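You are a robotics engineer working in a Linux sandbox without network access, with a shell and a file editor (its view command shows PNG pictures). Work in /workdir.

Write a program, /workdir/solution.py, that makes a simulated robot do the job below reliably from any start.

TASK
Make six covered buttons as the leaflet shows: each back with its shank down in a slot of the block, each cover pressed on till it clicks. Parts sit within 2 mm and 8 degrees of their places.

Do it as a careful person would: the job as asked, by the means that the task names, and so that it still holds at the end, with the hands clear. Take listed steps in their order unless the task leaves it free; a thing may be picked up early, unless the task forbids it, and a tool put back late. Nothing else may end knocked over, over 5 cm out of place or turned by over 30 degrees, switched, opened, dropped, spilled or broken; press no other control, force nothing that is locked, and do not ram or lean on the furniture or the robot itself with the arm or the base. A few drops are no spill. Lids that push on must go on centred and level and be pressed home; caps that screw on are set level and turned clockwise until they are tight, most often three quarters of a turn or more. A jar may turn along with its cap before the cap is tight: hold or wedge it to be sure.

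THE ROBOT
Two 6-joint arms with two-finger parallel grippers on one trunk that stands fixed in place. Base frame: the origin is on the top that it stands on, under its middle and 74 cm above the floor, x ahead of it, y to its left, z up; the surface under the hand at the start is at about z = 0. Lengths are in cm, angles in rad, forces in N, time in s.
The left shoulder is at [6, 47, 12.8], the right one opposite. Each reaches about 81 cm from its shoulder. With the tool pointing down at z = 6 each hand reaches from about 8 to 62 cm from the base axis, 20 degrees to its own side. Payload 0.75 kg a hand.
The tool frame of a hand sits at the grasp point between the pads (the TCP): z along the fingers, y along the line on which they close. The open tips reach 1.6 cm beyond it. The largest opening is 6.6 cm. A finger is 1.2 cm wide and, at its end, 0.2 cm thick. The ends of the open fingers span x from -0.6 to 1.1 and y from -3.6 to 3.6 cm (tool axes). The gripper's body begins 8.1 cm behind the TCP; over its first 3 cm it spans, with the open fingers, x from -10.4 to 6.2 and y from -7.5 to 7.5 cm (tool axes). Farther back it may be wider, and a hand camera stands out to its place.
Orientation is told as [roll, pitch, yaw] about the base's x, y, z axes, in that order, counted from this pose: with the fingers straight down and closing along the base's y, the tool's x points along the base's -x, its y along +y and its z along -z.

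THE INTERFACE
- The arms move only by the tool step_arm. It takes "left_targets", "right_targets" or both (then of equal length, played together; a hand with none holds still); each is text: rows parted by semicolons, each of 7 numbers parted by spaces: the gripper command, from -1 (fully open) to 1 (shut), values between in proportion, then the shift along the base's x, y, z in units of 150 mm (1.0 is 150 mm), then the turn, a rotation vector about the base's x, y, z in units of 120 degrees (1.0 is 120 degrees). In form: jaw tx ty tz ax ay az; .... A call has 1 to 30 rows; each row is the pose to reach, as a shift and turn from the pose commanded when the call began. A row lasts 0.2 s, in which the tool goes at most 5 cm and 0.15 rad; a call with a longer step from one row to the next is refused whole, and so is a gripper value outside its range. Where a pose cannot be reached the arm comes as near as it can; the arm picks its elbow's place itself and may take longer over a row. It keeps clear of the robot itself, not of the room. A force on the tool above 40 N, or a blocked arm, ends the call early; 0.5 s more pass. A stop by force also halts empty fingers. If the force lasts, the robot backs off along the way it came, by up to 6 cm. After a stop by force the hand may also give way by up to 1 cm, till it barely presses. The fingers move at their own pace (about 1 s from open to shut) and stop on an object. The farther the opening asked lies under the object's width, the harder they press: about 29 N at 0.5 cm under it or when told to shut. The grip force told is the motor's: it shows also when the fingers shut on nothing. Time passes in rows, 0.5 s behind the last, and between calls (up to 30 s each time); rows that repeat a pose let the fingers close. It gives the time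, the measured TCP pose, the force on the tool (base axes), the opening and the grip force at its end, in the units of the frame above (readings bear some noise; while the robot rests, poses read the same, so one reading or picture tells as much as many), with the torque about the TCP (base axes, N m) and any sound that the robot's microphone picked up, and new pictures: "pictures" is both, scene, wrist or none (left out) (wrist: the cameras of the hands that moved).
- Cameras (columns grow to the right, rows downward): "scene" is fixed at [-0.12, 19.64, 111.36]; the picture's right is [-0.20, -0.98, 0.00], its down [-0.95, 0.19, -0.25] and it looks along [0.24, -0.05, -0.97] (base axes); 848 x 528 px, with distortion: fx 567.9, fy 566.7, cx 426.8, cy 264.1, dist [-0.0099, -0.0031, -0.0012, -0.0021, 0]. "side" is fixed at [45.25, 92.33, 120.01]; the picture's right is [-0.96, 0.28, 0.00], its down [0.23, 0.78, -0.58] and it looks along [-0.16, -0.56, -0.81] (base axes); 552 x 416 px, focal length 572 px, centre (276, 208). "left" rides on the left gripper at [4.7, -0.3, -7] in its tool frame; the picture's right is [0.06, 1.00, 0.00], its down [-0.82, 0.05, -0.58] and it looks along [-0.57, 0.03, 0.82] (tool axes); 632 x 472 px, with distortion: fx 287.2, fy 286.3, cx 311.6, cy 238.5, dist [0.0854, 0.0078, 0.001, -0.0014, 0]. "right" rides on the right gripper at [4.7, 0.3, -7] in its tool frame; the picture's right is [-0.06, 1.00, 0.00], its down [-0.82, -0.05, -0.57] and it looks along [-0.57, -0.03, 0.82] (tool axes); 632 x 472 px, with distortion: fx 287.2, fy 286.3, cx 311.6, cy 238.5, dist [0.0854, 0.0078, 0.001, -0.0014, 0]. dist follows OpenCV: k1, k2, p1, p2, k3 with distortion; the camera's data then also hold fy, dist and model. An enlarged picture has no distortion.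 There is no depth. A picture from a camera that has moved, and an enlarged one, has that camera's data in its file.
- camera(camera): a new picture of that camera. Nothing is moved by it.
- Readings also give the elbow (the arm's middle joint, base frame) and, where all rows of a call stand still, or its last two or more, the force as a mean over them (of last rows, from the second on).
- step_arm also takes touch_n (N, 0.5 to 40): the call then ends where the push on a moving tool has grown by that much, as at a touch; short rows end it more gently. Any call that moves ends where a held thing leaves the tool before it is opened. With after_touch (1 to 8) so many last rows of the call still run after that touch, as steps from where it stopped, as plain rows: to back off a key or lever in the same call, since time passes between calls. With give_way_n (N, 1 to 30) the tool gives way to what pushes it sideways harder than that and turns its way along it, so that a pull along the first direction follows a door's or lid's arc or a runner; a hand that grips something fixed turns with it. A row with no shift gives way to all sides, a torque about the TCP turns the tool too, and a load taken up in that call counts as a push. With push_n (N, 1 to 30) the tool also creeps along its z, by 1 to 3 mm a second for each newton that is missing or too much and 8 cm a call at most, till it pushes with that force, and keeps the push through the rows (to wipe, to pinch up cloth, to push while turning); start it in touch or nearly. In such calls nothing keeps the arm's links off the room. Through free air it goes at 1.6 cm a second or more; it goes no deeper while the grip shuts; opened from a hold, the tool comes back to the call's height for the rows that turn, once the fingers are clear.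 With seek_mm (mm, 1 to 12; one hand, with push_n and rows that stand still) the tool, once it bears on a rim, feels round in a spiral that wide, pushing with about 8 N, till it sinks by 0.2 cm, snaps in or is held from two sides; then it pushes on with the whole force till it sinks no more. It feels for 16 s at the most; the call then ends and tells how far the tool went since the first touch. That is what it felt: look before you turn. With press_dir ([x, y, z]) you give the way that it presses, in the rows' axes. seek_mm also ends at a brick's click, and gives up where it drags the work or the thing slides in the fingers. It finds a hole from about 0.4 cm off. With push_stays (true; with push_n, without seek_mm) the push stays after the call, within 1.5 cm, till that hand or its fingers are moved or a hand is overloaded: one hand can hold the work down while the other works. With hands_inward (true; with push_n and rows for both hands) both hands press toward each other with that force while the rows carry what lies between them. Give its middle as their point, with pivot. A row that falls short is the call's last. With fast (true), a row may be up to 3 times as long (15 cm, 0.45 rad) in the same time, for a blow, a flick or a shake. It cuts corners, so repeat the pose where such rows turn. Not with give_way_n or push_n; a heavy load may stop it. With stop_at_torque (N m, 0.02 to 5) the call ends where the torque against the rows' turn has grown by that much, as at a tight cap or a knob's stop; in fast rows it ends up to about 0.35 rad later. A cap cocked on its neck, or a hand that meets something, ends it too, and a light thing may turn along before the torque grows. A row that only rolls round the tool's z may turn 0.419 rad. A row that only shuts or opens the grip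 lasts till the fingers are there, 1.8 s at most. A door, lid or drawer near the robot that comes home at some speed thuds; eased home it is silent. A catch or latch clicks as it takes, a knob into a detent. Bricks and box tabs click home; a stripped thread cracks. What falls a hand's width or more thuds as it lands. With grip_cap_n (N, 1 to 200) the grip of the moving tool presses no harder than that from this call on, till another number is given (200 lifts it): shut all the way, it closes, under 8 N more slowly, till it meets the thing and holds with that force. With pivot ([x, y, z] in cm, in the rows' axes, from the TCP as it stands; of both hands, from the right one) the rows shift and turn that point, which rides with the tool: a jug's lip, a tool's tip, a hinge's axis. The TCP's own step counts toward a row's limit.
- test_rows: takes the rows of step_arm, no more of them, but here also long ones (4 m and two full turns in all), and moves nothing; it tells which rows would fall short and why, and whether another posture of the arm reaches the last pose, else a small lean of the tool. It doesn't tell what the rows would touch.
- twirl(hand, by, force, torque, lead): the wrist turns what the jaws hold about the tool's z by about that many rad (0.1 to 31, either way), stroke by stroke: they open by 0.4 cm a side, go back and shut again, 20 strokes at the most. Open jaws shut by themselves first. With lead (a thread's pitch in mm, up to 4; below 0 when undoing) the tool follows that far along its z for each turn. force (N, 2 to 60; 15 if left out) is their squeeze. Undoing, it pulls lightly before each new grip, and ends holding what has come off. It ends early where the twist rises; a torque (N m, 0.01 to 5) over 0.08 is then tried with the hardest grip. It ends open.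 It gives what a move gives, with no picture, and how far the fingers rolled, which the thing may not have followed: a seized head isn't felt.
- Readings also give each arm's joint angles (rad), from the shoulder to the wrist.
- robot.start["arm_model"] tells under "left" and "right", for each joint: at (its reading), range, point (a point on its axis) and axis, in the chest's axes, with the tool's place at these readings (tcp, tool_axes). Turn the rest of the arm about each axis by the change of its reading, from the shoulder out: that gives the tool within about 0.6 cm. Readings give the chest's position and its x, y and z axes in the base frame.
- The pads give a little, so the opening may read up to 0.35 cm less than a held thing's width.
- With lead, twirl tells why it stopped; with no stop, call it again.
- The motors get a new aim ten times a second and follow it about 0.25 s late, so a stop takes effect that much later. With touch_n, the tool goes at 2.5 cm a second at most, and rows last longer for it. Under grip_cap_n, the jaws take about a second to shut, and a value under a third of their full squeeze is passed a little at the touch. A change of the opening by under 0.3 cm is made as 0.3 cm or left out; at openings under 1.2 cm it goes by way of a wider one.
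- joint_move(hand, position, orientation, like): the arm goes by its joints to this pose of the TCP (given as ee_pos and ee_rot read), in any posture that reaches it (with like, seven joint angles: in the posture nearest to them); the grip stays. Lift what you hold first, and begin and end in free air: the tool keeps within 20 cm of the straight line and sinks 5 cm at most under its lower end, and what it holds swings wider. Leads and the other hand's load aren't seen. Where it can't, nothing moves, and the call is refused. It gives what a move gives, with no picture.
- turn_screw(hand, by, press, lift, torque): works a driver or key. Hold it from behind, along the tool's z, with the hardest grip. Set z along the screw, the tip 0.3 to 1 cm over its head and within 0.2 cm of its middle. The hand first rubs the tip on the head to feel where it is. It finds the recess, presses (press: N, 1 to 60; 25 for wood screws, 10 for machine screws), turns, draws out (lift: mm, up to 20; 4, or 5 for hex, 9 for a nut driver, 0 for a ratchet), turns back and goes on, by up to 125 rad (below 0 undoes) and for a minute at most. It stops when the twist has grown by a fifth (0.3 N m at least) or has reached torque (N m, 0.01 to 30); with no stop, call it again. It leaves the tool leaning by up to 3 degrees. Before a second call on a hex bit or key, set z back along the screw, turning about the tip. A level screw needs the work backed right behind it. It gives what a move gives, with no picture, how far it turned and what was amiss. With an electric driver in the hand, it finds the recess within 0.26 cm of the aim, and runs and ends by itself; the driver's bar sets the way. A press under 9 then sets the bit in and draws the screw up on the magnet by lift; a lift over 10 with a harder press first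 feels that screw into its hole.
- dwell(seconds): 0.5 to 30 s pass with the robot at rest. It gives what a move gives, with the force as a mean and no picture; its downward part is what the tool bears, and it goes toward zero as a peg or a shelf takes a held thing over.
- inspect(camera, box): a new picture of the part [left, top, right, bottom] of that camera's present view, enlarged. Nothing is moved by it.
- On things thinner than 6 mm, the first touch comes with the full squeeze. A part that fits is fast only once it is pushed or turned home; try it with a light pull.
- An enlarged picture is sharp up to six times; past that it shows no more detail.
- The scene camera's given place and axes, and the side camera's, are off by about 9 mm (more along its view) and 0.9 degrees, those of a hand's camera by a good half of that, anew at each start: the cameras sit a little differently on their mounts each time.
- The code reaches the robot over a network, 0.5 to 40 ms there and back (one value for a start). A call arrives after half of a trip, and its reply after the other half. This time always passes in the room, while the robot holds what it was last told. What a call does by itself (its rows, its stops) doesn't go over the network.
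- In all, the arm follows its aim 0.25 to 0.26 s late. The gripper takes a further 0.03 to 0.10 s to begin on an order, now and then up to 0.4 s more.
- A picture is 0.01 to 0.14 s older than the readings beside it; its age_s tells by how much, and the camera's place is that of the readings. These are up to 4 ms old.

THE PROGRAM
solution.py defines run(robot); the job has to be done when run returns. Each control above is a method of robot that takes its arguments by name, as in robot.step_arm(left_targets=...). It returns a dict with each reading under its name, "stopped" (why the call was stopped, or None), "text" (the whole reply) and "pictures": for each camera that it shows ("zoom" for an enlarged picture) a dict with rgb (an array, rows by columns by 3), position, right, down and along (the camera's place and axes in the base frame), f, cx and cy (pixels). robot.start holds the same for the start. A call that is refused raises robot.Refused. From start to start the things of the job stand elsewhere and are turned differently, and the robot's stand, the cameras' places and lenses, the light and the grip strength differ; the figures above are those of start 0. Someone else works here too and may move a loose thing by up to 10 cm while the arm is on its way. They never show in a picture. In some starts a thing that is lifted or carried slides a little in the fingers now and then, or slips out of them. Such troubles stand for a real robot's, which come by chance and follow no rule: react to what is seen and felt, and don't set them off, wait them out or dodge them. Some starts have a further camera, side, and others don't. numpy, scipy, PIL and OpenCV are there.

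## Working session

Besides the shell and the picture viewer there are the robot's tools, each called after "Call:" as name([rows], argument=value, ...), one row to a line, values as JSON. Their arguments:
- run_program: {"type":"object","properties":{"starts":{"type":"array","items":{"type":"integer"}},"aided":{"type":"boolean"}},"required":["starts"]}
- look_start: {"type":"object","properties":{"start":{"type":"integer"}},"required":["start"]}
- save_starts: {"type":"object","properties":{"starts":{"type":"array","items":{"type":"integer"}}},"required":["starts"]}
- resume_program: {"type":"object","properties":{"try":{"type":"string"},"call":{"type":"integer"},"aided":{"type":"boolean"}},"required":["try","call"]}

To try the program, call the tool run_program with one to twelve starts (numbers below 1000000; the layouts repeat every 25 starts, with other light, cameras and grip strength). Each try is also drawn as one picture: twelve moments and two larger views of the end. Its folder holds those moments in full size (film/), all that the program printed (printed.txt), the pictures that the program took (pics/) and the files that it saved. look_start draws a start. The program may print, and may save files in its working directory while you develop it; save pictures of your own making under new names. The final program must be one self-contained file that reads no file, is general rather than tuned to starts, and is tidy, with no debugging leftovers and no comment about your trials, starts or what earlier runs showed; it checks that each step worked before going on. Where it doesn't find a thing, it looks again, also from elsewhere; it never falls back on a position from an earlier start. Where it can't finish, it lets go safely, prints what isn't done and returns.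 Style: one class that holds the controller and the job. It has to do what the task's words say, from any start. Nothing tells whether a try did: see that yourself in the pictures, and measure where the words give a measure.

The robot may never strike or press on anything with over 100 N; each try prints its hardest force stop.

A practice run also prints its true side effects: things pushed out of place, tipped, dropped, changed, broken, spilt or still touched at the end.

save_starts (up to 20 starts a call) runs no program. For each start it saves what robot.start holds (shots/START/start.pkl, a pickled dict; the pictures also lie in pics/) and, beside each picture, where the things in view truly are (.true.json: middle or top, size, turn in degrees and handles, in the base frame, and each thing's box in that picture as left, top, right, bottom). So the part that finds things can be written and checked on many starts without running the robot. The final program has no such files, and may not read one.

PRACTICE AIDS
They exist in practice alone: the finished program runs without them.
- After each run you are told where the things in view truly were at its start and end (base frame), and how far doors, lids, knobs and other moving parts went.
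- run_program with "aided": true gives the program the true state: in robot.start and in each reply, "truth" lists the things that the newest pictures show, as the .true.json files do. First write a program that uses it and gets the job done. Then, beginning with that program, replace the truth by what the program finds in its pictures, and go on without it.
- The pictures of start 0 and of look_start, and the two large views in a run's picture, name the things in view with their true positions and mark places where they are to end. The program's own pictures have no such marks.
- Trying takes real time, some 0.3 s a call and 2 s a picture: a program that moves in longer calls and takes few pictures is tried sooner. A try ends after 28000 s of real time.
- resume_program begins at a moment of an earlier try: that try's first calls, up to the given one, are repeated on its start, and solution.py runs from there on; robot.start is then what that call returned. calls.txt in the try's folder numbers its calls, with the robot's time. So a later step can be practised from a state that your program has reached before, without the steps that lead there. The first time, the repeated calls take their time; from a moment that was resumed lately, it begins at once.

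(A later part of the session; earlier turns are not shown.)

```bash
cd /workdir && ls && ls src dev tmp runs && wc -l src/*.py && cat src/00_head.py src/10_pictures.py
```

```text
dev
mont.py
pics
runs
shots
solution.py
src
start0
tmp
dev:
base.py
collect.py
ds.py
lib.py
meas_block.py
meas_finger.py
meas_finger2.py
meas_finger3.py
meas_kin.py
meas_parts.py
meas_parts2.py
test_detect.py

runs:
003_start4
004_start4
005_start4
006_start10
006_start15
006_start2
006_start9
007_start13
007_start19
007_start22
007_start24
007_start3
007_start8

src:
00_head.py
10_pictures.py
12_things.py
14_parts.py
20_arm.py

tmp:
all.py
g0.png
g12.png
g16.png
g20.png
g24.png
g4.png
g8.png
kin.pkl
m.png
m2.png
partviews.pkl
rect0.png
rect3.png
tr.py
truth.txt
   78 src/00_head.py
  163 src/10_pictures.py
   70 src/12_things.py
   99 src/14_parts.py
   50 src/20_arm.py
  460 total
"""Makes six covered buttons: backs into the slots of the block, then covers pressed onto them.

Lengths are in cm and angles in rad. Poses are 4x4 matrices. A part's frame lies in the middle
of its top with z up; a back's y axis runs along its shank. The block's frame lies in the middle
of its top, y along the slots and x toward the row of large buttons.
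"""
from types import SimpleNamespace as Record

import cv2
import numpy as np
from numpy.linalg import inv, norm
from scipy import ndimage
from scipy.optimize import least_squares
from scipy.spatial.transform import Rotation

X, Y, Z = np.eye(3)
DOWN = np.diag([-1.0, 1.0, -1.0])
HANDS = ("left", "right")
OPEN = 6.6
TIPS = np.array([0.33, 0.0, 1.6])
EASEL = np.array([[x, y, z] for x, z in ((0, 0), (13.5, 26.5), (19.3, 0)) for y in (-21, 21)])
BLOCK_HALF, BLOCK_TOP = np.array([6.72, 10.47]), 2.0
SLOTS = np.array([[x, y, 0.0] for x in (3.1, -3.5) for y in (6.8, 0.0, -6.8)])
# The leaflet's steps in order: each kind of part with the number of the slot that it goes to.
STEPS = [("large back", 2), ("large back", 1), ("large back", 0),
         ("small back", 5), ("small back", 4), ("small back", 3),
         ("red cover", 2), ("yellow cover", 1), ("blue cover", 0),
         ("orange cover", 5), ("pink cover", 4), ("green cover", 3)]
BACKS = {"large back": 2.0, "small back": 1.5}
COVERS = {"red cover": 2.2, "yellow cover": 2.2, "blue cover": 2.2,
          "orange cover": 1.7, "pink cover": 1.7, "green cover": 1.7}
RADIUS = {**BACKS, **COVERS}
HUES = {"red cover": 1, "yellow cover": 45, "blue cover": 218,
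        "orange cover": 23, "pink cover": 318, "green cover": 136}
EDGE, FIRST_EDGE = 0.0, -1.0


def turn(vector):
    return Rotation.from_rotvec(np.array(vector, float)).as_matrix()


def turn_of(matrix):
    return Rotation.from_matrix(matrix[:3, :3]).as_rotvec()


def frame(rotation=np.eye(3), origin=(0, 0, 0)):
    pose = np.eye(4)
    pose[:3, :3], pose[:3, 3] = rotation, origin
    return pose


def shift(vector):
    return frame(origin=vector)


def carry(pose, points):
    return np.asarray(points) @ pose[:3, :3].T + pose[:3, 3]


def unit(vectors):
    return vectors / (norm(vectors, axis=-1, keepdims=True) + 1e-12)


def swing(a, b):
    """The shortest rotation vector that takes direction a to direction b."""
    axis = np.cross(a, b)
    return unit(axis) * np.arctan2(norm(axis), np.dot(a, b))


def grid(*axes):
    return np.stack(np.meshgrid(*axes, indexing="ij"), -1).reshape(-1, len(axes)).astype(float)


class Setback(Exception):
    """A step did not work; it may be tried again."""


class ButtonMaker:
    # ------------------------------------------------------------------ pictures

    def as_view(self, picture, hand=None):
        rgb = picture["rgb"].astype(np.float32)
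        view = Record(rgb=cv2.GaussianBlur(rgb, (0, 0), 0.8), size=np.array(rgb.shape[1::-1]),
                      focal=np.array([picture["f"], picture.get("fy", picture["f"])]),
                      centre=np.array([picture["cx"], picture["cy"]]),
                      lens=picture.get("dist", np.zeros(5)), hand=hand)
        view.clear = np.zeros(rgb.shape[:2], np.float32)
        view.clear[3:-3, 3:-3] = 1
        if hand:
            view.reading = self.reading(hand)
            view.pose = self.where(hand) @ self.arms[hand].camera
            self.hide_fingers(view)
        else:
            axes = np.column_stack([picture["right"], picture["down"], picture["along"]])
            view.pose = self.scene_error @ frame(axes, picture["position"])
        return view

    def look(self, camera, box=None):
        """A picture without distortion of the whole view or of a box of it."""
        size = np.array(self.robot.start["pictures"][camera]["rgb"].shape[1::-1])
        box = [0, 0, *size] if box is None else np.clip(box, 0, np.tile(size, 2))
        reply = self.robot.inspect(camera=camera, box=[int(value) for value in box])
        return self.as_view(reply["pictures"]["zoom"], camera if camera in HANDS else None)

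    @staticmethod
    def project(view, points):
        """Pixels of points that are given in the camera's frame."""
        depth = np.maximum(points[..., 2], 0.05)
        x, y = points[..., 0] / depth, points[..., 1] / depth
        k1, k2, p1, p2, _ = view.lens
        square = np.minimum(x * x + y * y, 3.0)
        gain = 1 + square * (k1 + square * k2)
        bent = np.stack([x * gain + 2 * p1 * x * y + p2 * (square + 2 * x * x),
                         y * gain + 2 * p2 * x * y + p1 * (square + 2 * y * y)], -1)
        return view.centre + view.focal * bent

    def pixels(self, view, points):
        """Pixels of points that are given in the base frame."""
        return self.project(view, carry(inv(view.pose), points))

    @staticmethod
    def sample(image, pixels):
        flat = pixels.reshape(-1, pixels.shape[-2], 2).astype(np.float32)
        values = [cv2.remap(image, flat[i:i + 30000], None, cv2.INTER_LINEAR)
                  for i in range(0, len(flat), 30000)]
        return np.concatenate(values).reshape(pixels.shape[:-1] + image.shape[2:])

    def hide(self, view, points):
        """Marks what lies behind the hull of these points (camera's frame) as not to be used."""
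        corners = np.clip(self.project(view, points), -9000, 9000).astype(np.int32)
        cv2.fillConvexPoly(view.clear, cv2.convexHull(corners), 0)

    def hide_fingers(self, view):
        inner = self.state[view.hand + "_finger_gap"] / 2 - 0.12
        wedge = np.array([[0.7, 0, 1.7], [0.7, 0.5, 1.7], [-0.7, 0, 1.7], [2.5, 0, -5], [-1.9, 0, -5],
                          [2.5, 2.5, -5], [2.5, 9, -5], [-9, 9, -5], [-9, 0, -5]]) + inner * Y
        for side in (-1, 1):
            self.hide(view, carry(inv(self.arms[view.hand].camera), wedge * [1, side, 1]))

    def plan_view(self, view, low, high, height, scale):
        """The picture laid onto a level plane: rows go along x and columns along y."""
        xs, ys = (np.arange(low[i], high[i], 1 / scale) for i in (0, 1))
        pixels = self.pixels(view, grid(xs, ys, [height])).reshape(len(xs), len(ys), 2)
        return Record(rgb=self.sample(view.rgb, pixels), clear=self.sample(view.clear, pixels) > 0.99,
                      low=np.array(low[:2], float), scale=scale, height=height)

    # ------------------------------------------------------------------ outlines and their fit

    @staticmethod
    def stroke(start, end, count, kind=EDGE):
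        """Outline rows hold a point, the line's direction there and its kind or printed width."""
        start, end = np.array(start, float), np.array(end, float)
        points = start + (end - start) * ((np.arange(count) + 1) / (count + 1))[:, None]
        return np.column_stack([points, np.tile(unit(end - start), (count, 1)), np.full(count, kind)])

    def rectangle(self, middle, half_x, half_y, spacing):
        corners = np.array([[1, -1, 0], [1, 1, 0], [-1, 1, 0], [-1, -1, 0]]) * [half_x, half_y, 0] + middle
        return np.vstack([self.stroke(a, b, max(2, int(norm(b - a) / spacing)))
                          for a, b in zip(corners, np.roll(corners, -1, 0))])

    @staticmethod
    def circle(middle, radius, count, kind=EDGE):
        angles = np.linspace(0, 2 * np.pi, count, endpoint=False)
        out = np.column_stack([np.cos(angles), np.sin(angles), 0 * angles])
        return np.column_stack([middle + radius * out, np.cross(Z, out), np.full(count, kind)])

    def silhouette(self, profile, eye, count):
        """Where rays from the eye graze a round part with this profile of radii and heights."""
        rows = self.circle(0, 1, count)
        spread = (profile[:, 0] - (rows[:, :3] @ eye)[:, None]) / np.maximum(eye[2] - profile[:, 1], 0.1)
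        radius, height = profile[spread.argmax(1)].T
        rows[:, :3] = rows[:, :3] * radius[:, None] + height[:, None] * Z
        return rows

    def trace(self, view, pose, outline):
        """Pixels of an outline at this pose in the camera's frame, and their outward normals."""
        pixels = self.project(view, carry(pose, outline[:, :3]))
        ahead = self.project(view, carry(pose, outline[:, :3] + 0.01 * outline[:, 3:6]))
        return pixels, unit(ahead - pixels)[:, ::-1] * [-1, 1]

    def match_edges(self, view, pose, outline, reach):
        """For each outline point, the picture's edge across it within reach, and how clear it is."""
        pixels, across = self.trace(view, pose, outline)
        kinds = outline[:, 6]
        beside = outline[:, :3] + np.maximum(kinds, 0)[:, None] * np.cross(outline[:, 3:6], Z)
        widths = np.abs(np.sum((self.project(view, carry(pose, beside)) - pixels) * across, 1))
        flank = np.where(kinds > 0, 0.7 * widths + 1.5, 1.0)[:, None, None] * across[:, None]
        steps = np.arange(-reach - 0.5, reach + 0.6, 0.5)
        strip = pixels[:, None] + steps[:, None] * across[:, None]
        inner, middle, outer = (self.sample(view.rgb, strip + side * flank) for side in (-1, 0, 1))
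        slope = norm(outer - inner, axis=-1)
        ridge = norm(middle - (outer + inner) / 2, axis=-1) - 0.3 * slope
        response = np.where(kinds[:, None] > 0, ridge, slope) / (middle.mean((1, 2))[:, None] + 40)
        response *= (self.sample(view.clear, strip) > 0.99) & (self.sample(view.clear, pixels)[:, None] > 0.99)
        before, peak, after = response[:, :-2], response[:, 1:-1], response[:, 2:]
        strength = np.where((peak > before) & (peak >= after) & (np.minimum(before, after) > 0), peak, 0)
        merit = strength * np.exp(-0.5 * (steps[1:-1] / reach) ** 2)
        passed = np.cumsum(strength > 0.08, 1) - (strength > 0.08)
        merit[(kinds[:, None] == FIRST_EDGE) & (passed > 0)] = 0
        best = np.arange(len(outline)), merit.argmax(1)
        bend = np.minimum(before[best] - 2 * peak[best] + after[best], -1e-9)
        offset = steps[1:-1][best[1]] + np.clip(0.25 * (before[best] - after[best]) / bend, -0.5, 0.5)
        return pixels + offset[:, None] * across, across, np.clip((strength[best] - 0.025) / 0.06, 0, 1)

    def fit(self, view, pose, outline_for, reaches, doubt=(2.0, 0.5)):
        """Moves a pose (camera's frame) till its outline lies on the picture's edges.

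        outline_for gives the outline as seen from a point; doubt is how far, in cm and rad, the
        first pose may be off. Gives the pose, the share of the outline met and its covariance.
        """
        first, stiffness = pose, np.diag(np.repeat(doubt, 3) ** -2.0)
        for reach in reaches:
            outline = outline_for(inv(pose)[:3, 3])
            edges, across, weights = self.match_edges(view, pose, outline, reach)
            noise = max(0.5, reach / 5)
            for _ in range(4):
                points = carry(pose, outline[:, :3])
                pixels = self.project(view, points)
                misses = np.sum((edges - pixels) * across, 1)
                slopes = np.stack([np.sum((self.project(view, points + 1e-3 * axis) - pixels) * across, 1)
                                   for axis in (X, Y, Z)], 1) * 1e3
                jacobian = np.hstack([slopes, np.cross(points - pose[:3, 3], slopes)])
                trust = weights / (noise**2 + misses**2)
                covariance = inv(jacobian.T @ (jacobian * trust[:, None]) + stiffness)
                gone = np.r_[pose[:3, 3] - first[:3, 3], turn_of(pose @ inv(first))]
                step = covariance @ (jacobian.T @ (trust * misses) - stiffness @ gone)
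                pose = frame(turn(step[3:]) @ pose[:3, :3], pose[:3, 3] + step[:3])
        shown = self.sample(view.clear, pixels) > 0.99
        met = np.sum(weights * np.exp(-0.5 * misses**2))
        return Record(pose=pose, share=met / max(shown.sum(), 20), shown=shown.mean(), covariance=covariance)

    def edge_score(self, view, poses, outline, flank):
        """How well an outline lies on edges at each of many like poses in the camera's frame."""
        _, across = self.trace(view, poses[len(poses) // 2], outline)
        points = outline[:, :3] @ poses[:, :3, :3].transpose(0, 2, 1) + poses[:, None, :3, 3]
        pixels = self.project(view, points)
        shade = np.log(view.rgb + 12)
        sides = [self.sample(shade, pixels + side * flank * across) for side in (-1, 1)]
        contrast = norm(sides[0] - sides[1], axis=-1) * (np.minimum(*sides).min(-1) > 2.4)
        return np.mean(contrast / (contrast + 0.3), 1)
```

```bash
cd /workdir && cat src/12_things.py src/14_parts.py src/20_arm.py
```

```text
    # ------------------------------------------------------------------ fingers, block, leaflet

    def find_fingers(self, view):
        """The camera's true place on the hand, from the edges of the open fingers; or None."""
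        strokes = []
        for side in (-1, 1):
            near, far = TIPS + [0.514, side * OPEN / 2, 0], TIPS + [-0.514, side * OPEN / 2, 0]
            strokes += [self.stroke(near + [0, side * 0.076, 0], near + [0.98, side * 1.22, -4], 20),
                        self.stroke(near, far, 12), self.stroke(far, far + [-1.04, 0, -6], 24)]
        outline = np.vstack(strokes)
        whole = Record(**{**vars(view), "clear": np.ones_like(view.clear)})
        offsets = grid(np.arange(-1.2, 1.21, 0.06), np.arange(-1.2, 1.21, 0.06), np.arange(-2.1, 2.11, 0.15))
        poses = np.tile(inv(self.arms[view.hand].camera), (len(offsets), 1, 1))
        poses[:, :3, 3] += offsets
        best = poses[self.edge_score(whole, poses, outline[::2], 2.5).argmax()]
        fitted = self.fit(whole, best, lambda eye: outline, (6, 3, 2), (1.0, 0.006))
        return inv(fitted.pose) if fitted.share > 0.6 else None

    @staticmethod
    def darkness(plan):
        """How much darker than its surroundings each narrow mark of a plan view is, from 0 to 1."""
        grey = plan.rgb.mean(2)
        size = int(0.55 * plan.scale) * 2 + 1
        ground = cv2.morphologyEx(grey, cv2.MORPH_CLOSE, cv2.getStructuringElement(cv2.MORPH_ELLIPSE, (size, size)))
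        return (ground - grey) / (ground + 25) * plan.clear

    def find_block(self, view, low, high):
        """The rough pose of the empty block within an area, from the pattern of its slots."""
        plan = self.plan_view(view, np.subtract(low, 9), np.add(high, 9), BLOCK_TOP, 8)
        tint = np.ptp(cv2.blur(plan.rgb, (9, 9)), axis=2) / (cv2.blur(plan.rgb, (9, 9)).max(2) + 10)
        marks = cv2.GaussianBlur(self.darkness(plan) * (tint < 0.4), (0, 0), 1.5)
        marks = cv2.GaussianBlur(cv2.dilate(marks, np.ones((5, 5))), (0, 0), 2.0)
        marks -= 1.5 * cv2.blur(self.darkness(plan), (33, 33))
        places = grid(np.arange(low[0], high[0], 0.2), np.arange(low[1], high[1], 0.2))
        best, pose = 0.0, None
        for yaw in np.radians(np.arange(-45, 46, 3)):
            slots = places[:, None] + (SLOTS @ turn(yaw * Z).T)[:, :2]
            scores = self.sample(marks, ((slots - plan.low) * plan.scale)[..., ::-1]).mean(1)
            if scores.max() > best:
                best, pose = scores.max(), frame(turn(yaw * Z), [*places[scores.argmax()], BLOCK_TOP])
        return pose if best > 0.03 else None

    def block_outline(self, rings=True):
        rows = [self.rectangle(0, *BLOCK_HALF, 0.3)]
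        for slot in SLOTS:
            rows.append(self.rectangle(slot, 0.27, 0.67, 0.25))
            if rings:
                rows.append(self.circle(slot, 2.173 if slot[0] > 0 else 1.672, 48, 0.055))
        return np.vstack(rows)

    def find_leaflet(self, view):
        """The pose of the middle of the leaflet's foot, x pointing away from its reader; or None."""
        sheet = self.rectangle([14.85, 0, 0], 14.85, 21, 2.5)
        outward = np.cross(sheet[:, 3:6], Z)
        lean = frame(turn(-1.1 * Y))
        white = np.log(view.rgb.min(2) + 12)
        best = np.array([*(self.block[:2, 3] + [16, 0]), 0.0])
        for spans, margin in (((14, 18, 0.6), 1.0), ((1.5, 1.5, 0.06), 0.35)):
            places = best + grid(*(np.linspace(-span, span, 29) for span in spans))
            cos, sin = np.cos(places[:, 2:]), np.sin(places[:, 2:])
            sides = []
            for side in (-1, 1):
                x, y, z = carry(lean, sheet[:, :3] + side * margin * outward).T
                points = np.stack([places[:, :1] + cos * x - sin * y, places[:, 1:2] + sin * x + cos * y,
                                   z + 0 * cos], -1)
                sides.append(self.sample(white, self.pixels(view, points)))
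            scores = np.mean(np.clip(sides[0] - sides[1], -0.3, 1.0) * (np.minimum(*sides) > 2.4), 1)
            best = places[scores.argmax()]
        return frame(turn(best[2] * Z), [*best[:2], 0]) if scores.max() > 0.12 else None

    # ------------------------------------------------------------------ backs and covers

    def spot_dashes(self, plan):
        """Level poses at dark dashes on a plain grey ground, as on the top of a back."""
        labels, count = ndimage.label(self.darkness(plan) > 0.22)
        around = np.array([[x, y, 0] for x in (-0.5, 0.5) for y in (-0.7, -0.25, 0.25, 0.7)])
        for index, box in enumerate(ndimage.find_objects(labels), 1):
            points = (np.argwhere(labels[box] == index) + [box[0].start, box[1].start]) / plan.scale + plan.low
            if not 0.12 < len(points) / plan.scale**2 < 1.1:
                continue
            spread, axes = np.linalg.eigh(np.cov(points.T))
            width, length = np.sqrt(12 * np.abs(spread))
            if not (1.0 < length < 2.3 and width < min(0.6, length / 2.5)):
                continue
            pose = frame(turn(np.arctan2(-axes[0, 1], axes[1, 1]) * Z), [*points.mean(0), plan.height])
            ground = self.sample(plan.rgb, ((carry(pose, around)[:, :2] - plan.low) * plan.scale)[:, ::-1])
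            colour = np.median(ground, 0)
            plain = np.median(norm(ground - colour, axis=1)) < 0.2 * colour.max()
            if plain and np.ptp(colour) < 0.36 * colour.max() and colour.max() > 40:
                yield pose

    @staticmethod
    def spot_rings(plan):
        """Level poses at the middles of concentric rings, as on the top of a cover."""
        along_x, along_y = np.gradient(np.log(plan.rgb + 12), axis=(0, 1))
        grain = ((along_x + 1j * along_y) ** 2).sum(2) * plan.clear
        grain /= np.abs(grain) + (0.45 / plan.scale) ** 2
        span = np.arange(-int(1.2 * plan.scale), int(1.2 * plan.scale) + 1) / plan.scale
        offset = span[:, None] + 1j * span
        band = (np.abs(offset) > 0.15) & (np.abs(offset) < 1.1)
        kernel = np.exp(2j * np.angle(offset)) * band / band.sum()
        score = sum(cv2.filter2D(part(grain).astype(np.float32), -1, part(kernel).astype(np.float32))
                    for part in (np.real, np.imag))
        peaks = (score > 0.27) & (score == ndimage.maximum_filter(score, int(2.5 * plan.scale)))
        for peak in np.argwhere(peaks):
            yield shift([*(peak / plan.scale + plan.low), plan.height])

    def part_outline(self, kind, eye, detail=2):
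        radius = RADIUS[kind]
        if kind in BACKS:
            levels = [[self.rectangle(0, 0.152, 0.803, 0.09), self.circle(0, radius - 0.143, 90, FIRST_EDGE)],
                      [], [self.circle(-0.159 * Z, radius, 90)]]
        else:
            profile = np.array([[radius, -1.33], [radius, -0.61], [0.96 * radius, -0.4], [0.645 * radius, -0.13]])
            levels = [[self.circle(0, 0.141 * radius, 24, FIRST_EDGE),
                       self.circle(-0.039 * Z, 0.377 * radius, 48, FIRST_EDGE)],
                      [self.circle(-0.13 * Z, 0.645 * radius, 60, FIRST_EDGE), self.silhouette(profile, eye, 90)],
                      [self.circle(-0.056 * Z, 0.471 * radius, 48)]]
        return np.vstack([rows for level in levels[:detail + 1] for rows in level])

    def fit_part(self, view, kind, pose, turn_doubt=0.15):
        """Fits a part from a rough pose in the camera's frame."""
        scale = view.focal[0] / pose[2, 3]
        wide = (0.5, 0.3) if kind in BACKS else (0.25, 0.15)
        for detail, reaches in enumerate([wide, (0.15, 0.08), (0.05, 0.04)]):
            fitted = self.fit(view, pose, lambda eye: self.part_outline(kind, eye, detail),
                              [max(1.5, reach * scale) for reach in reaches],
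                              (1.0, turn_doubt if detail or kind in BACKS else 0.02))
            pose = fitted.pose
        return fitted

    def cover_kinds(self, view, pose):
        """The covers whose colour could be the one seen at this pose (camera's frame), best first."""
        points = np.vstack([self.circle(-0.07 * radius**2 * Z, radius, 40)[:, :3]
                            for radius in np.arange(0.35, 1.55, 0.1)])
        pixels = self.project(view, carry(pose, points))
        colours = self.sample(view.rgb, pixels)[self.sample(view.clear, pixels) > 0.99]
        if len(colours) < 200:
            return []
        hue, saturation, value = cv2.cvtColor(colours[None] / 255, cv2.COLOR_RGB2HSV)[0].T
        telling = np.argsort(saturation * np.minimum(value / np.median(value), 1) - 0.15 * (value > 0.97))[-100:]
        if np.median(saturation[telling]) < 0.2:
            return []
        mean = np.mean(np.exp(1j * np.radians(hue[telling])))
        misses = {kind: abs(np.angle(mean / np.exp(1j * np.radians(angle)), deg=True)) for kind, angle in HUES.items()}
        return [kind for kind in sorted(misses, key=misses.get) if misses[kind] < min(45, min(misses.values()) + 14)]

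    def parts_in(self, view, low, high, height=1.8):
        """All backs and covers that a picture shows within an area, with their poses."""
        plan = self.plan_view(view, low, high, height, 12)
        to_camera = inv(view.pose)
        choices = [[(kind, to_camera @ pose @ frame(turn(tilt * Y))) for kind in BACKS for tilt in (0, 0.5, -0.5)]
                   for pose in self.spot_dashes(plan)]
        choices += [[(kind, to_camera @ pose) for kind in self.cover_kinds(view, to_camera @ pose)]
                    for pose in self.spot_rings(plan)]
        parts = []
        for guesses in choices:
            fits = []
            for kind, guess in guesses:
                fitted = self.fit_part(view, kind, guess)
                pose = view.pose @ fitted.pose
                if fitted.shown > 0.5 and 0.4 < pose[2, 3] < 5.5 and pose[2, 2] > 0.4:
                    fits.append(Record(kind=kind, pose=pose, share=fitted.share, shown=fitted.shown))
                    if fitted.share > 0.85:
                        break
            if fits and max(part.share for part in fits) > 0.5:
                parts.append(max(fits, key=lambda part: part.share))
        return parts

    # ------------------------------------------------------------------ arm geometry

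    def reading(self, hand):
        rotation = Rotation.from_euler("xyz", self.state[hand + "_ee_rot"]).as_matrix() @ DOWN
        return frame(rotation, self.state[hand + "_ee_pos"])

    def forward(self, hand, q):
        """Tool pose for the angles of waist, shoulder, elbow, forearm, wrist and roll."""
        arm = self.arms[hand]
        waist = turn(q[0] * Z)
        forearm = waist @ turn((q[1] + q[2]) * Y)
        tool = forearm @ turn(q[3] * Z) @ turn(q[4] * Y) @ turn(q[5] * Z)
        links = np.array([waist @ turn(q[1] * Y) @ Z, forearm @ Z, tool @ Z])
        return frame(tool, arm.shoulder + arm.lengths @ links)

    def joints(self, hand, pose):
        """Joint angles for a tool pose with the elbow up; it is straight where out of reach."""
        arm = self.arms[hand]
        upper, fore, tool = arm.lengths
        wrist = pose[:3, 3] - tool * pose[:3, 2] - arm.shoulder
        waist = np.arctan2(wrist[1], wrist[0])
        elbow = np.arccos(np.clip((wrist @ wrist - upper**2 - fore**2) / (2 * upper * fore), -1, 1))
        shoulder = (np.arctan2(norm(wrist[:2]), wrist[2])
                    - np.arctan2(fore * np.sin(elbow), upper + fore * np.cos(elbow)))
        rest = (turn(waist * Z) @ turn((shoulder + elbow) * Y)).T @ pose[:3, :3]
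        return np.array([waist, shoulder, elbow, np.arctan2(rest[1, 2], rest[0, 2]),
                         np.arccos(np.clip(rest[2, 2], -1, 1)), np.arctan2(rest[2, 1], -rest[2, 0])])

    def reachable(self, hand, pose, spare=0.0):
        q = self.joints(hand, pose)
        low = np.array([-2.6, -1.5, 0.2, -1.5, 0.25, -3.0]) + spare
        high = np.array([2.6, 1.4, 2.88, 1.5, 2.17, 3.0]) - spare * np.array([1, 0.2, 0.3, 1, 1, 1])
        return bool(np.all((q > low) & (q < high)))

    def from_polar(self, hand, polar):
        """Tool pose from bearing, radius and height about the shoulder, two leans and a roll."""
        bearing, radius, height, lean_x, lean_y, roll = polar
        about = turn(bearing * Z)
        origin = self.arms[hand].shoulder * [1, 1, 0] + about @ [radius, 0, height]
        return frame(about @ turn([lean_x, lean_y, 0]) @ turn(roll * Z) @ DOWN, origin)

    def to_polar(self, hand, pose):
        offset = pose[:3, 3] - self.arms[hand].shoulder
        bearing = np.arctan2(offset[1], offset[0])
        local = turn(-bearing * Z) @ pose[:3, :3] @ DOWN
        lean = swing(Z, local[:, 2])
        rolled = turn(-lean) @ local
        return np.array([bearing, norm(offset[:2]), pose[2, 3], lean[0], lean[1],
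                         np.arctan2(rolled[1, 0], rolled[0, 0])])
```

```bash
cd /workdir && cat dev/collect.py dev/ds.py dev/lib.py dev/test_detect.py mont.py tmp/tr.py
```

```text
    def __init__(self, robot):
        self.robot=robot; self.state=dict(robot.start); self.arms={}
        for hand in HANDS:
            m=robot.start['arm_model'][hand]; c=np.array([m['point'][1],m['point'][3],m['point'][5],m['tcp']])
            self.arms[hand]=Record(shoulder=c[0]+robot.start['chest position'],lengths=norm(np.diff(c,axis=0),axis=1),gap=OPEN)
        self.pics=[]; self.log=[]
    def send(self,hand,base,poses,**k):
        jaw=1-2*self.arms[hand].gap/OPEN
        rows=[[jaw,*((p[:3,3]-base[:3,3])/15),*(turn_of(p@inv(base))/np.radians(120))] for p in poses]
        r=self.robot.step_arm(**{hand+'_targets':';'.join(' '.join(f'{v:.6f}' for v in row) for row in rows)},**k)
        self.state.update(r)
        ex=[a+str(b) for a,b in r.items() if 'reach' in a or 'short' in a]
        if r['stopped'] or ex: print('STOP',r['stopped'],ex)
        return r
    def go(self,hand,T,fix=True):
        base=self.reading(hand); a=self.to_polar(hand,base); b=self.to_polar(hand,T)
        way=[a,b]
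        if max(a[1],b[1])>36 and (abs(a[0]-b[0])>0.3 or abs(a[5]-b[5])>.5) and (base[0,3]>40 or T[0,3]>40):
            a2=a.copy(); b2=b.copy(); a2[1]=min(a[1],30); b2[1]=min(b[1],30); way=[a,a2,b2,b]
        poses=[]
        for a,b in zip(way,way[1:]):
            fine=[self.from_polar(hand,a+(b-a)*t) for t in np.linspace(0,1,11)]
            n=int(np.ceil(10*max(max(norm(p[:3,3]-q[:3,3])/4,norm(turn_of(p@inv(q)))/.14) for p,q in zip(fine,fine[1:]))+1e-6))
            poses+=[self.from_polar(hand,a+(b-a)*(i+1)/n) for i in range(n)]
        for i in range(0,len(poses),30):
            self.send(hand,base,poses[i:i+30]); base=poses[i:i+30][-1]
    def pic(s,cam,box=None,tag='',**k):
        r=s.robot.camera(camera=cam) if box is None else s.robot.inspect(camera=cam,box=[int(b) for b in box])
        p=dict(list(r['pictures'].values())[0]); p['tag']=tag; p['cam']=cam; p['truth']=r.get('truth'); p.update(k)
        p['read']={a:b for a,b in s.state.items() if a not in('pictures','truth','text')}
        s.pics.append(p); return p
import pickle,time
def proj(p,P):
    d=np.array(P)-p['position']; return np.stack([p['cx']+p['f']*d@p['right']/(d@p['along']),p['cy']+p['f']*d@p['down']/(d@p['along'])],-1)
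def run(robot):
    m=ButtonMaker(robot); t0=time.time()
    try:
        m.go('right',m.from_polar('right',[0,22,20,0,0,0]))
        a=m.to_polar('left',m.reading('left')); a[1]=24; m.go('left',m.from_polar('left',a))
        m.go('left',m.from_polar('left',[1.4,24,20,0,0,0]))
        p=m.pic('scene',tag='scene'); th={(t['name'],tuple(t['centre'])):t for t in p['truth']+robot.start['truth']}
        th=list(th.values())
        for cx,cy in grid([20,48],[-17,16,49]):
            u=proj(p,grid([cx-16,cx+16],[cy-19,cy+19],[1.5])); lo=np.clip(u.min(0),0,[847,527]); hi=np.clip(u.max(0),1,[848,528])
            if (hi-lo).min()>20: m.pic('scene',[*lo,*hi],'tile')
        B=np.array([t for t in th if t['name']=='button block'][0]['centre'])*[1,1,0]
        print('t',time.time()-t0)
        for dx,dy,z,yaw,lean in[(-3,0,14,0,0),(-1,0,9,0,0),(3,6.8,5.5,0,0),(3,-6.8,5.5,0,0),(-3.5,-6.8,5.5,0,0),(-3.5,6.8,5.5,0,0),(-2,0,9,0,-.3),(0,-3,9,1.57,0),(0,3,9,-1.57,0),(1,0,9,3.14,0),(-14,8,12,-.4,0),(-4,20,14,-1.4,0),(-1,0,9,0,0)]:
            m.go('left',frame(turn(lean*Y)@turn(yaw*Z)@DOWN,B+[dx,dy,z])); m.pic('left',[0,0,632,472],'block',block=B)
        print('t',time.time()-t0)
        seen=[]
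        for hand in HANDS:
            for t in sorted(th,key=lambda t:t['centre'][1]):
                c=np.array(t['centre'])
                if not t['name'].endswith(('button back','button cover')) or (c[1]>0)!=(hand=='left') or any(norm(c-s)<1 for s in seen): continue
                seen.append(c)
                d=c-m.arms[hand].shoulder; az=np.arctan2(d[1],d[0]); r=norm(d[:2])
                back=3.0 if c[0]>42 else 0
                T=m.from_polar(hand,[az+(0.1*(1 if hand=='left' else -1) if c[0]>42 and -17<c[1]<45 else 0),max(r-back,17),8,0,-.35 if r>52 or c[0]>42 else (0.3 if r<17 else 0),0])
                if not m.reachable(hand,T): print('skip',t['name'],c); continue
                m.go(hand,T); p=m.pic(hand,[0,0,632,472],'part',part=t)
                u=proj(p,c+[0,0,.7]); lo=np.clip(u-[110,82],0,[412,308]); m.pic(hand,[*lo,*(lo+[220,164])],'partzoom',part=t)
            if hand=='left':
                m.go('left',m.from_polar('left',[-.3,26,14,0,0,0]))
        print('t',time.time()-t0)
    finally: pickle.dump({'pics':m.pics,'start':robot.start},open('data.pkl','wb'))
import pickle,glob,sys,numpy as np,cv2
sys.path.insert(0,'/workdir')
from mont import mont
def load(pat='00[67]_*'):
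    for f in sorted(glob.glob(f'/workdir/runs/{pat}/data.pkl'),key=lambda f:int(f.split('start')[1].split('/')[0])):
        yield int(f.split('start')[1].split('/')[0]),pickle.load(open(f,'rb'))
def lab(im,t):
    im=np.ascontiguousarray(im); s=im.shape[1]/500; cv2.putText(im,str(t),(3,int(28*s)),0,s,(0,255,255),max(1,int(2*s))); return im
import glob,sys
sys.path.insert(0,'/workdir/dev')
from ds import *
exec(compile(''.join(open(f).read() for f in sorted(glob.glob('/workdir/src/*.py'))),'/workdir/tmp/all.py','exec'))
open('/workdir/tmp/all.py','w').write(''.join(open(f).read() for f in sorted(glob.glob('/workdir/src/*.py'))))
np.set_printoptions(precision=3,suppress=True,linewidth=170)
def draw(m,view,pose,outline,im=None,col=(0,0,255),r=1):
    if im is None: im=np.ascontiguousarray(view.rgb[:,:,::-1]).astype('uint8')
    for q in m.trace(view,pose,outline)[0]:
        if np.all(abs(q)<5000): cv2.circle(im,(int(round(q[0])),int(round(q[1]))),r,col,-1)
    return im
def maker(d):
    m=ButtonMaker.__new__(ButtonMaker); m.scene_error=np.eye(4); st=d['start']; m.state=dict(st); m.arms={}; m.robot=Record(start=st)
    for hand in HANDS:
        a=st['arm_model'][hand]; c=np.array([a['point'][1],a['point'][3],a['point'][5],a['tcp']]); p=st['pictures'][hand]
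        cam=inv(m.reading(hand))@frame(Rotation.from_matrix(np.column_stack([p['right'],p['down'],p['along']])).as_matrix(),p['position'])
        m.arms[hand]=Record(shoulder=c[0]+st['chest position'],lengths=norm(np.diff(c,axis=0),axis=1),gap=OPEN,camera=cam,offsets=np.zeros(6))
    m.where=m.reading
    return m
def getview(m,p):
    m.state.update(p['read']); return m.as_view(p,p['cam'] if p['cam'] in HANDS else None)
from lib import *
import time
def compare(tag,parts,th,expect,tol):
    for p in parts:
        c=carry(p.pose,[0,0,-.75]); t=min(th,key=lambda t:norm(t['centre'][:2]-c[:2])); e=norm(t['centre'][:2]-c[:2])
        tilt=np.degrees(np.arccos(p.pose[2,2]))
        if e>tol or t['name'].replace('button ','')!=p.kind: print(tag,'WRONG',p.kind,c,round(p.share,2),round(p.shown,2),t['name'],round(e,1))
        else:
            t['hit']=max(t.get('hit',0),round(p.share,2))
            if 'hand' in tag and abs(tilt-t['tilt'])>7: print(tag,'tilt',p.kind,c,tilt.round(),t['tilt'],round(p.share,2),round(p.shown,2))
    for t in expect:
        if not t.get('hit'): print(tag,'MISS',t['name'],t['centre'],t['tilt'])
for s,d in load():
    m=maker(d); P=d['pics']; t0=time.time()
    al={(t['name'],tuple(t['centre'])):t for p in P for t in p['truth']}; th=[t for t in al.values() if t['name'].endswith(('button back','button cover'))]
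    sv=getview(m,P[0]); m.block=m.find_block(sv,[18,-10],[44,35]); B=[p for p in P if p['tag']=='block'][0]['block']
    m.scene_error=shift(B+2*Z-m.block[:3,3]); m.block=shift(B+2*Z); sv=getview(m,P[0])
    L=m.find_leaflet(sv); lt=[t for t in al.values() if 'leaf' in t['name']][0]
    parts=[]
    for p in P:
        if p['tag']=='tile':
            v=getview(m,p); m.hide(v,carry(inv(v.pose)@L,EASEL)); parts+=m.parts_in(v,[4,-36],[66,70])
    compare(f'{s} scene',parts,th,th,2)
    print(s,'leaflet err',carry(L,[9.65,0,13.3])-lt['centre'],(np.degrees(turn_of(L)[2])-lt['yaw']-90).round(1),'shares',sorted(float(t.get('hit',0)) for t in th),round(time.time()-t0))
    if len(sys.argv)>1:
        for h in HANDS: 
            c=[m.find_fingers(getview(m,p)) for p in [p for p in d['pics'] if p['cam']==h and p['tag'] in('block','part')][1:3]]
            m.arms[h].camera=[x for x in c if x is not None][0]
        for p in P:
            if p['tag'] in('part','block'):
                for t in th: t.pop('hit',None)
                v=getview(m,p); c=v.reading[:2,3]
                ps=[q for q in m.parts_in(v,c-14,c+14)]
                compare(f'{s} hand',ps,th,[t for t in th if 'part' in p and t['centre']==p['part']['centre']],2.2)
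#!/usr/bin/env python3
import sys, cv2, numpy as np, os
def mont(out, files, cols=2, w=632, h=472):
    ims=[]
    for f in files:
        im=cv2.imread(f) if isinstance(f,str) else f
        s=min(w/im.shape[1],h/im.shape[0]); im=cv2.resize(im,None,fx=s,fy=s,interpolation=cv2.INTER_AREA if s<1 else cv2.INTER_CUBIC)
        c=np.zeros((h,w,3),np.uint8); c[:min(h,im.shape[0]),:min(w,im.shape[1])]=im[:h,:w]
        if isinstance(f,str): cv2.putText(c,os.path.basename(f)[:-4],(3,14),0,0.5,(0,255,255),1)
        ims.append(c)
    while len(ims)%cols: ims.append(np.zeros((h,w,3),np.uint8))
    cv2.imwrite(out,np.vstack([np.hstack(ims[i:i+cols]) for i in range(0,len(ims),cols)]))
if __name__=='__main__':
    cols=int(sys.argv[1]); w=int(sys.argv[2])
    mont('/workdir/tmp/m.png',sys.argv[3:],cols,w,int(w*0.747))
import json,glob,sys
def truth(s):
    th={}
    for f in sorted(glob.glob(f'/workdir/shots/{s}/pics/*.true.json')):
        for t in json.load(open(f))['things']:
            th[(t['name'],tuple(t.get('centre',t.get('top',[0,0,0]))))]=t
    return [t for k,t in sorted(th.items())]
if __name__=='__main__':
  for s in range(25):
    out=[]
    for t in truth(s):
        if 'size' not in t: out.append(str(t)); continue
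        n=''.join(w[:2] for w in t['name'].split() if w!='button')
        out.append(f"{n}({t['centre'][0]:.0f},{t['centre'][1]:.0f}" + (f",y{t['yaw']:.0f}" if 'cover' not in t['name'] and 'n back' not in t['name'] else '')+(f",T{t['tilt']} z{t['centre'][2]}" if t['tilt'] else '')+")")
    print(s,' '.join(out))
```

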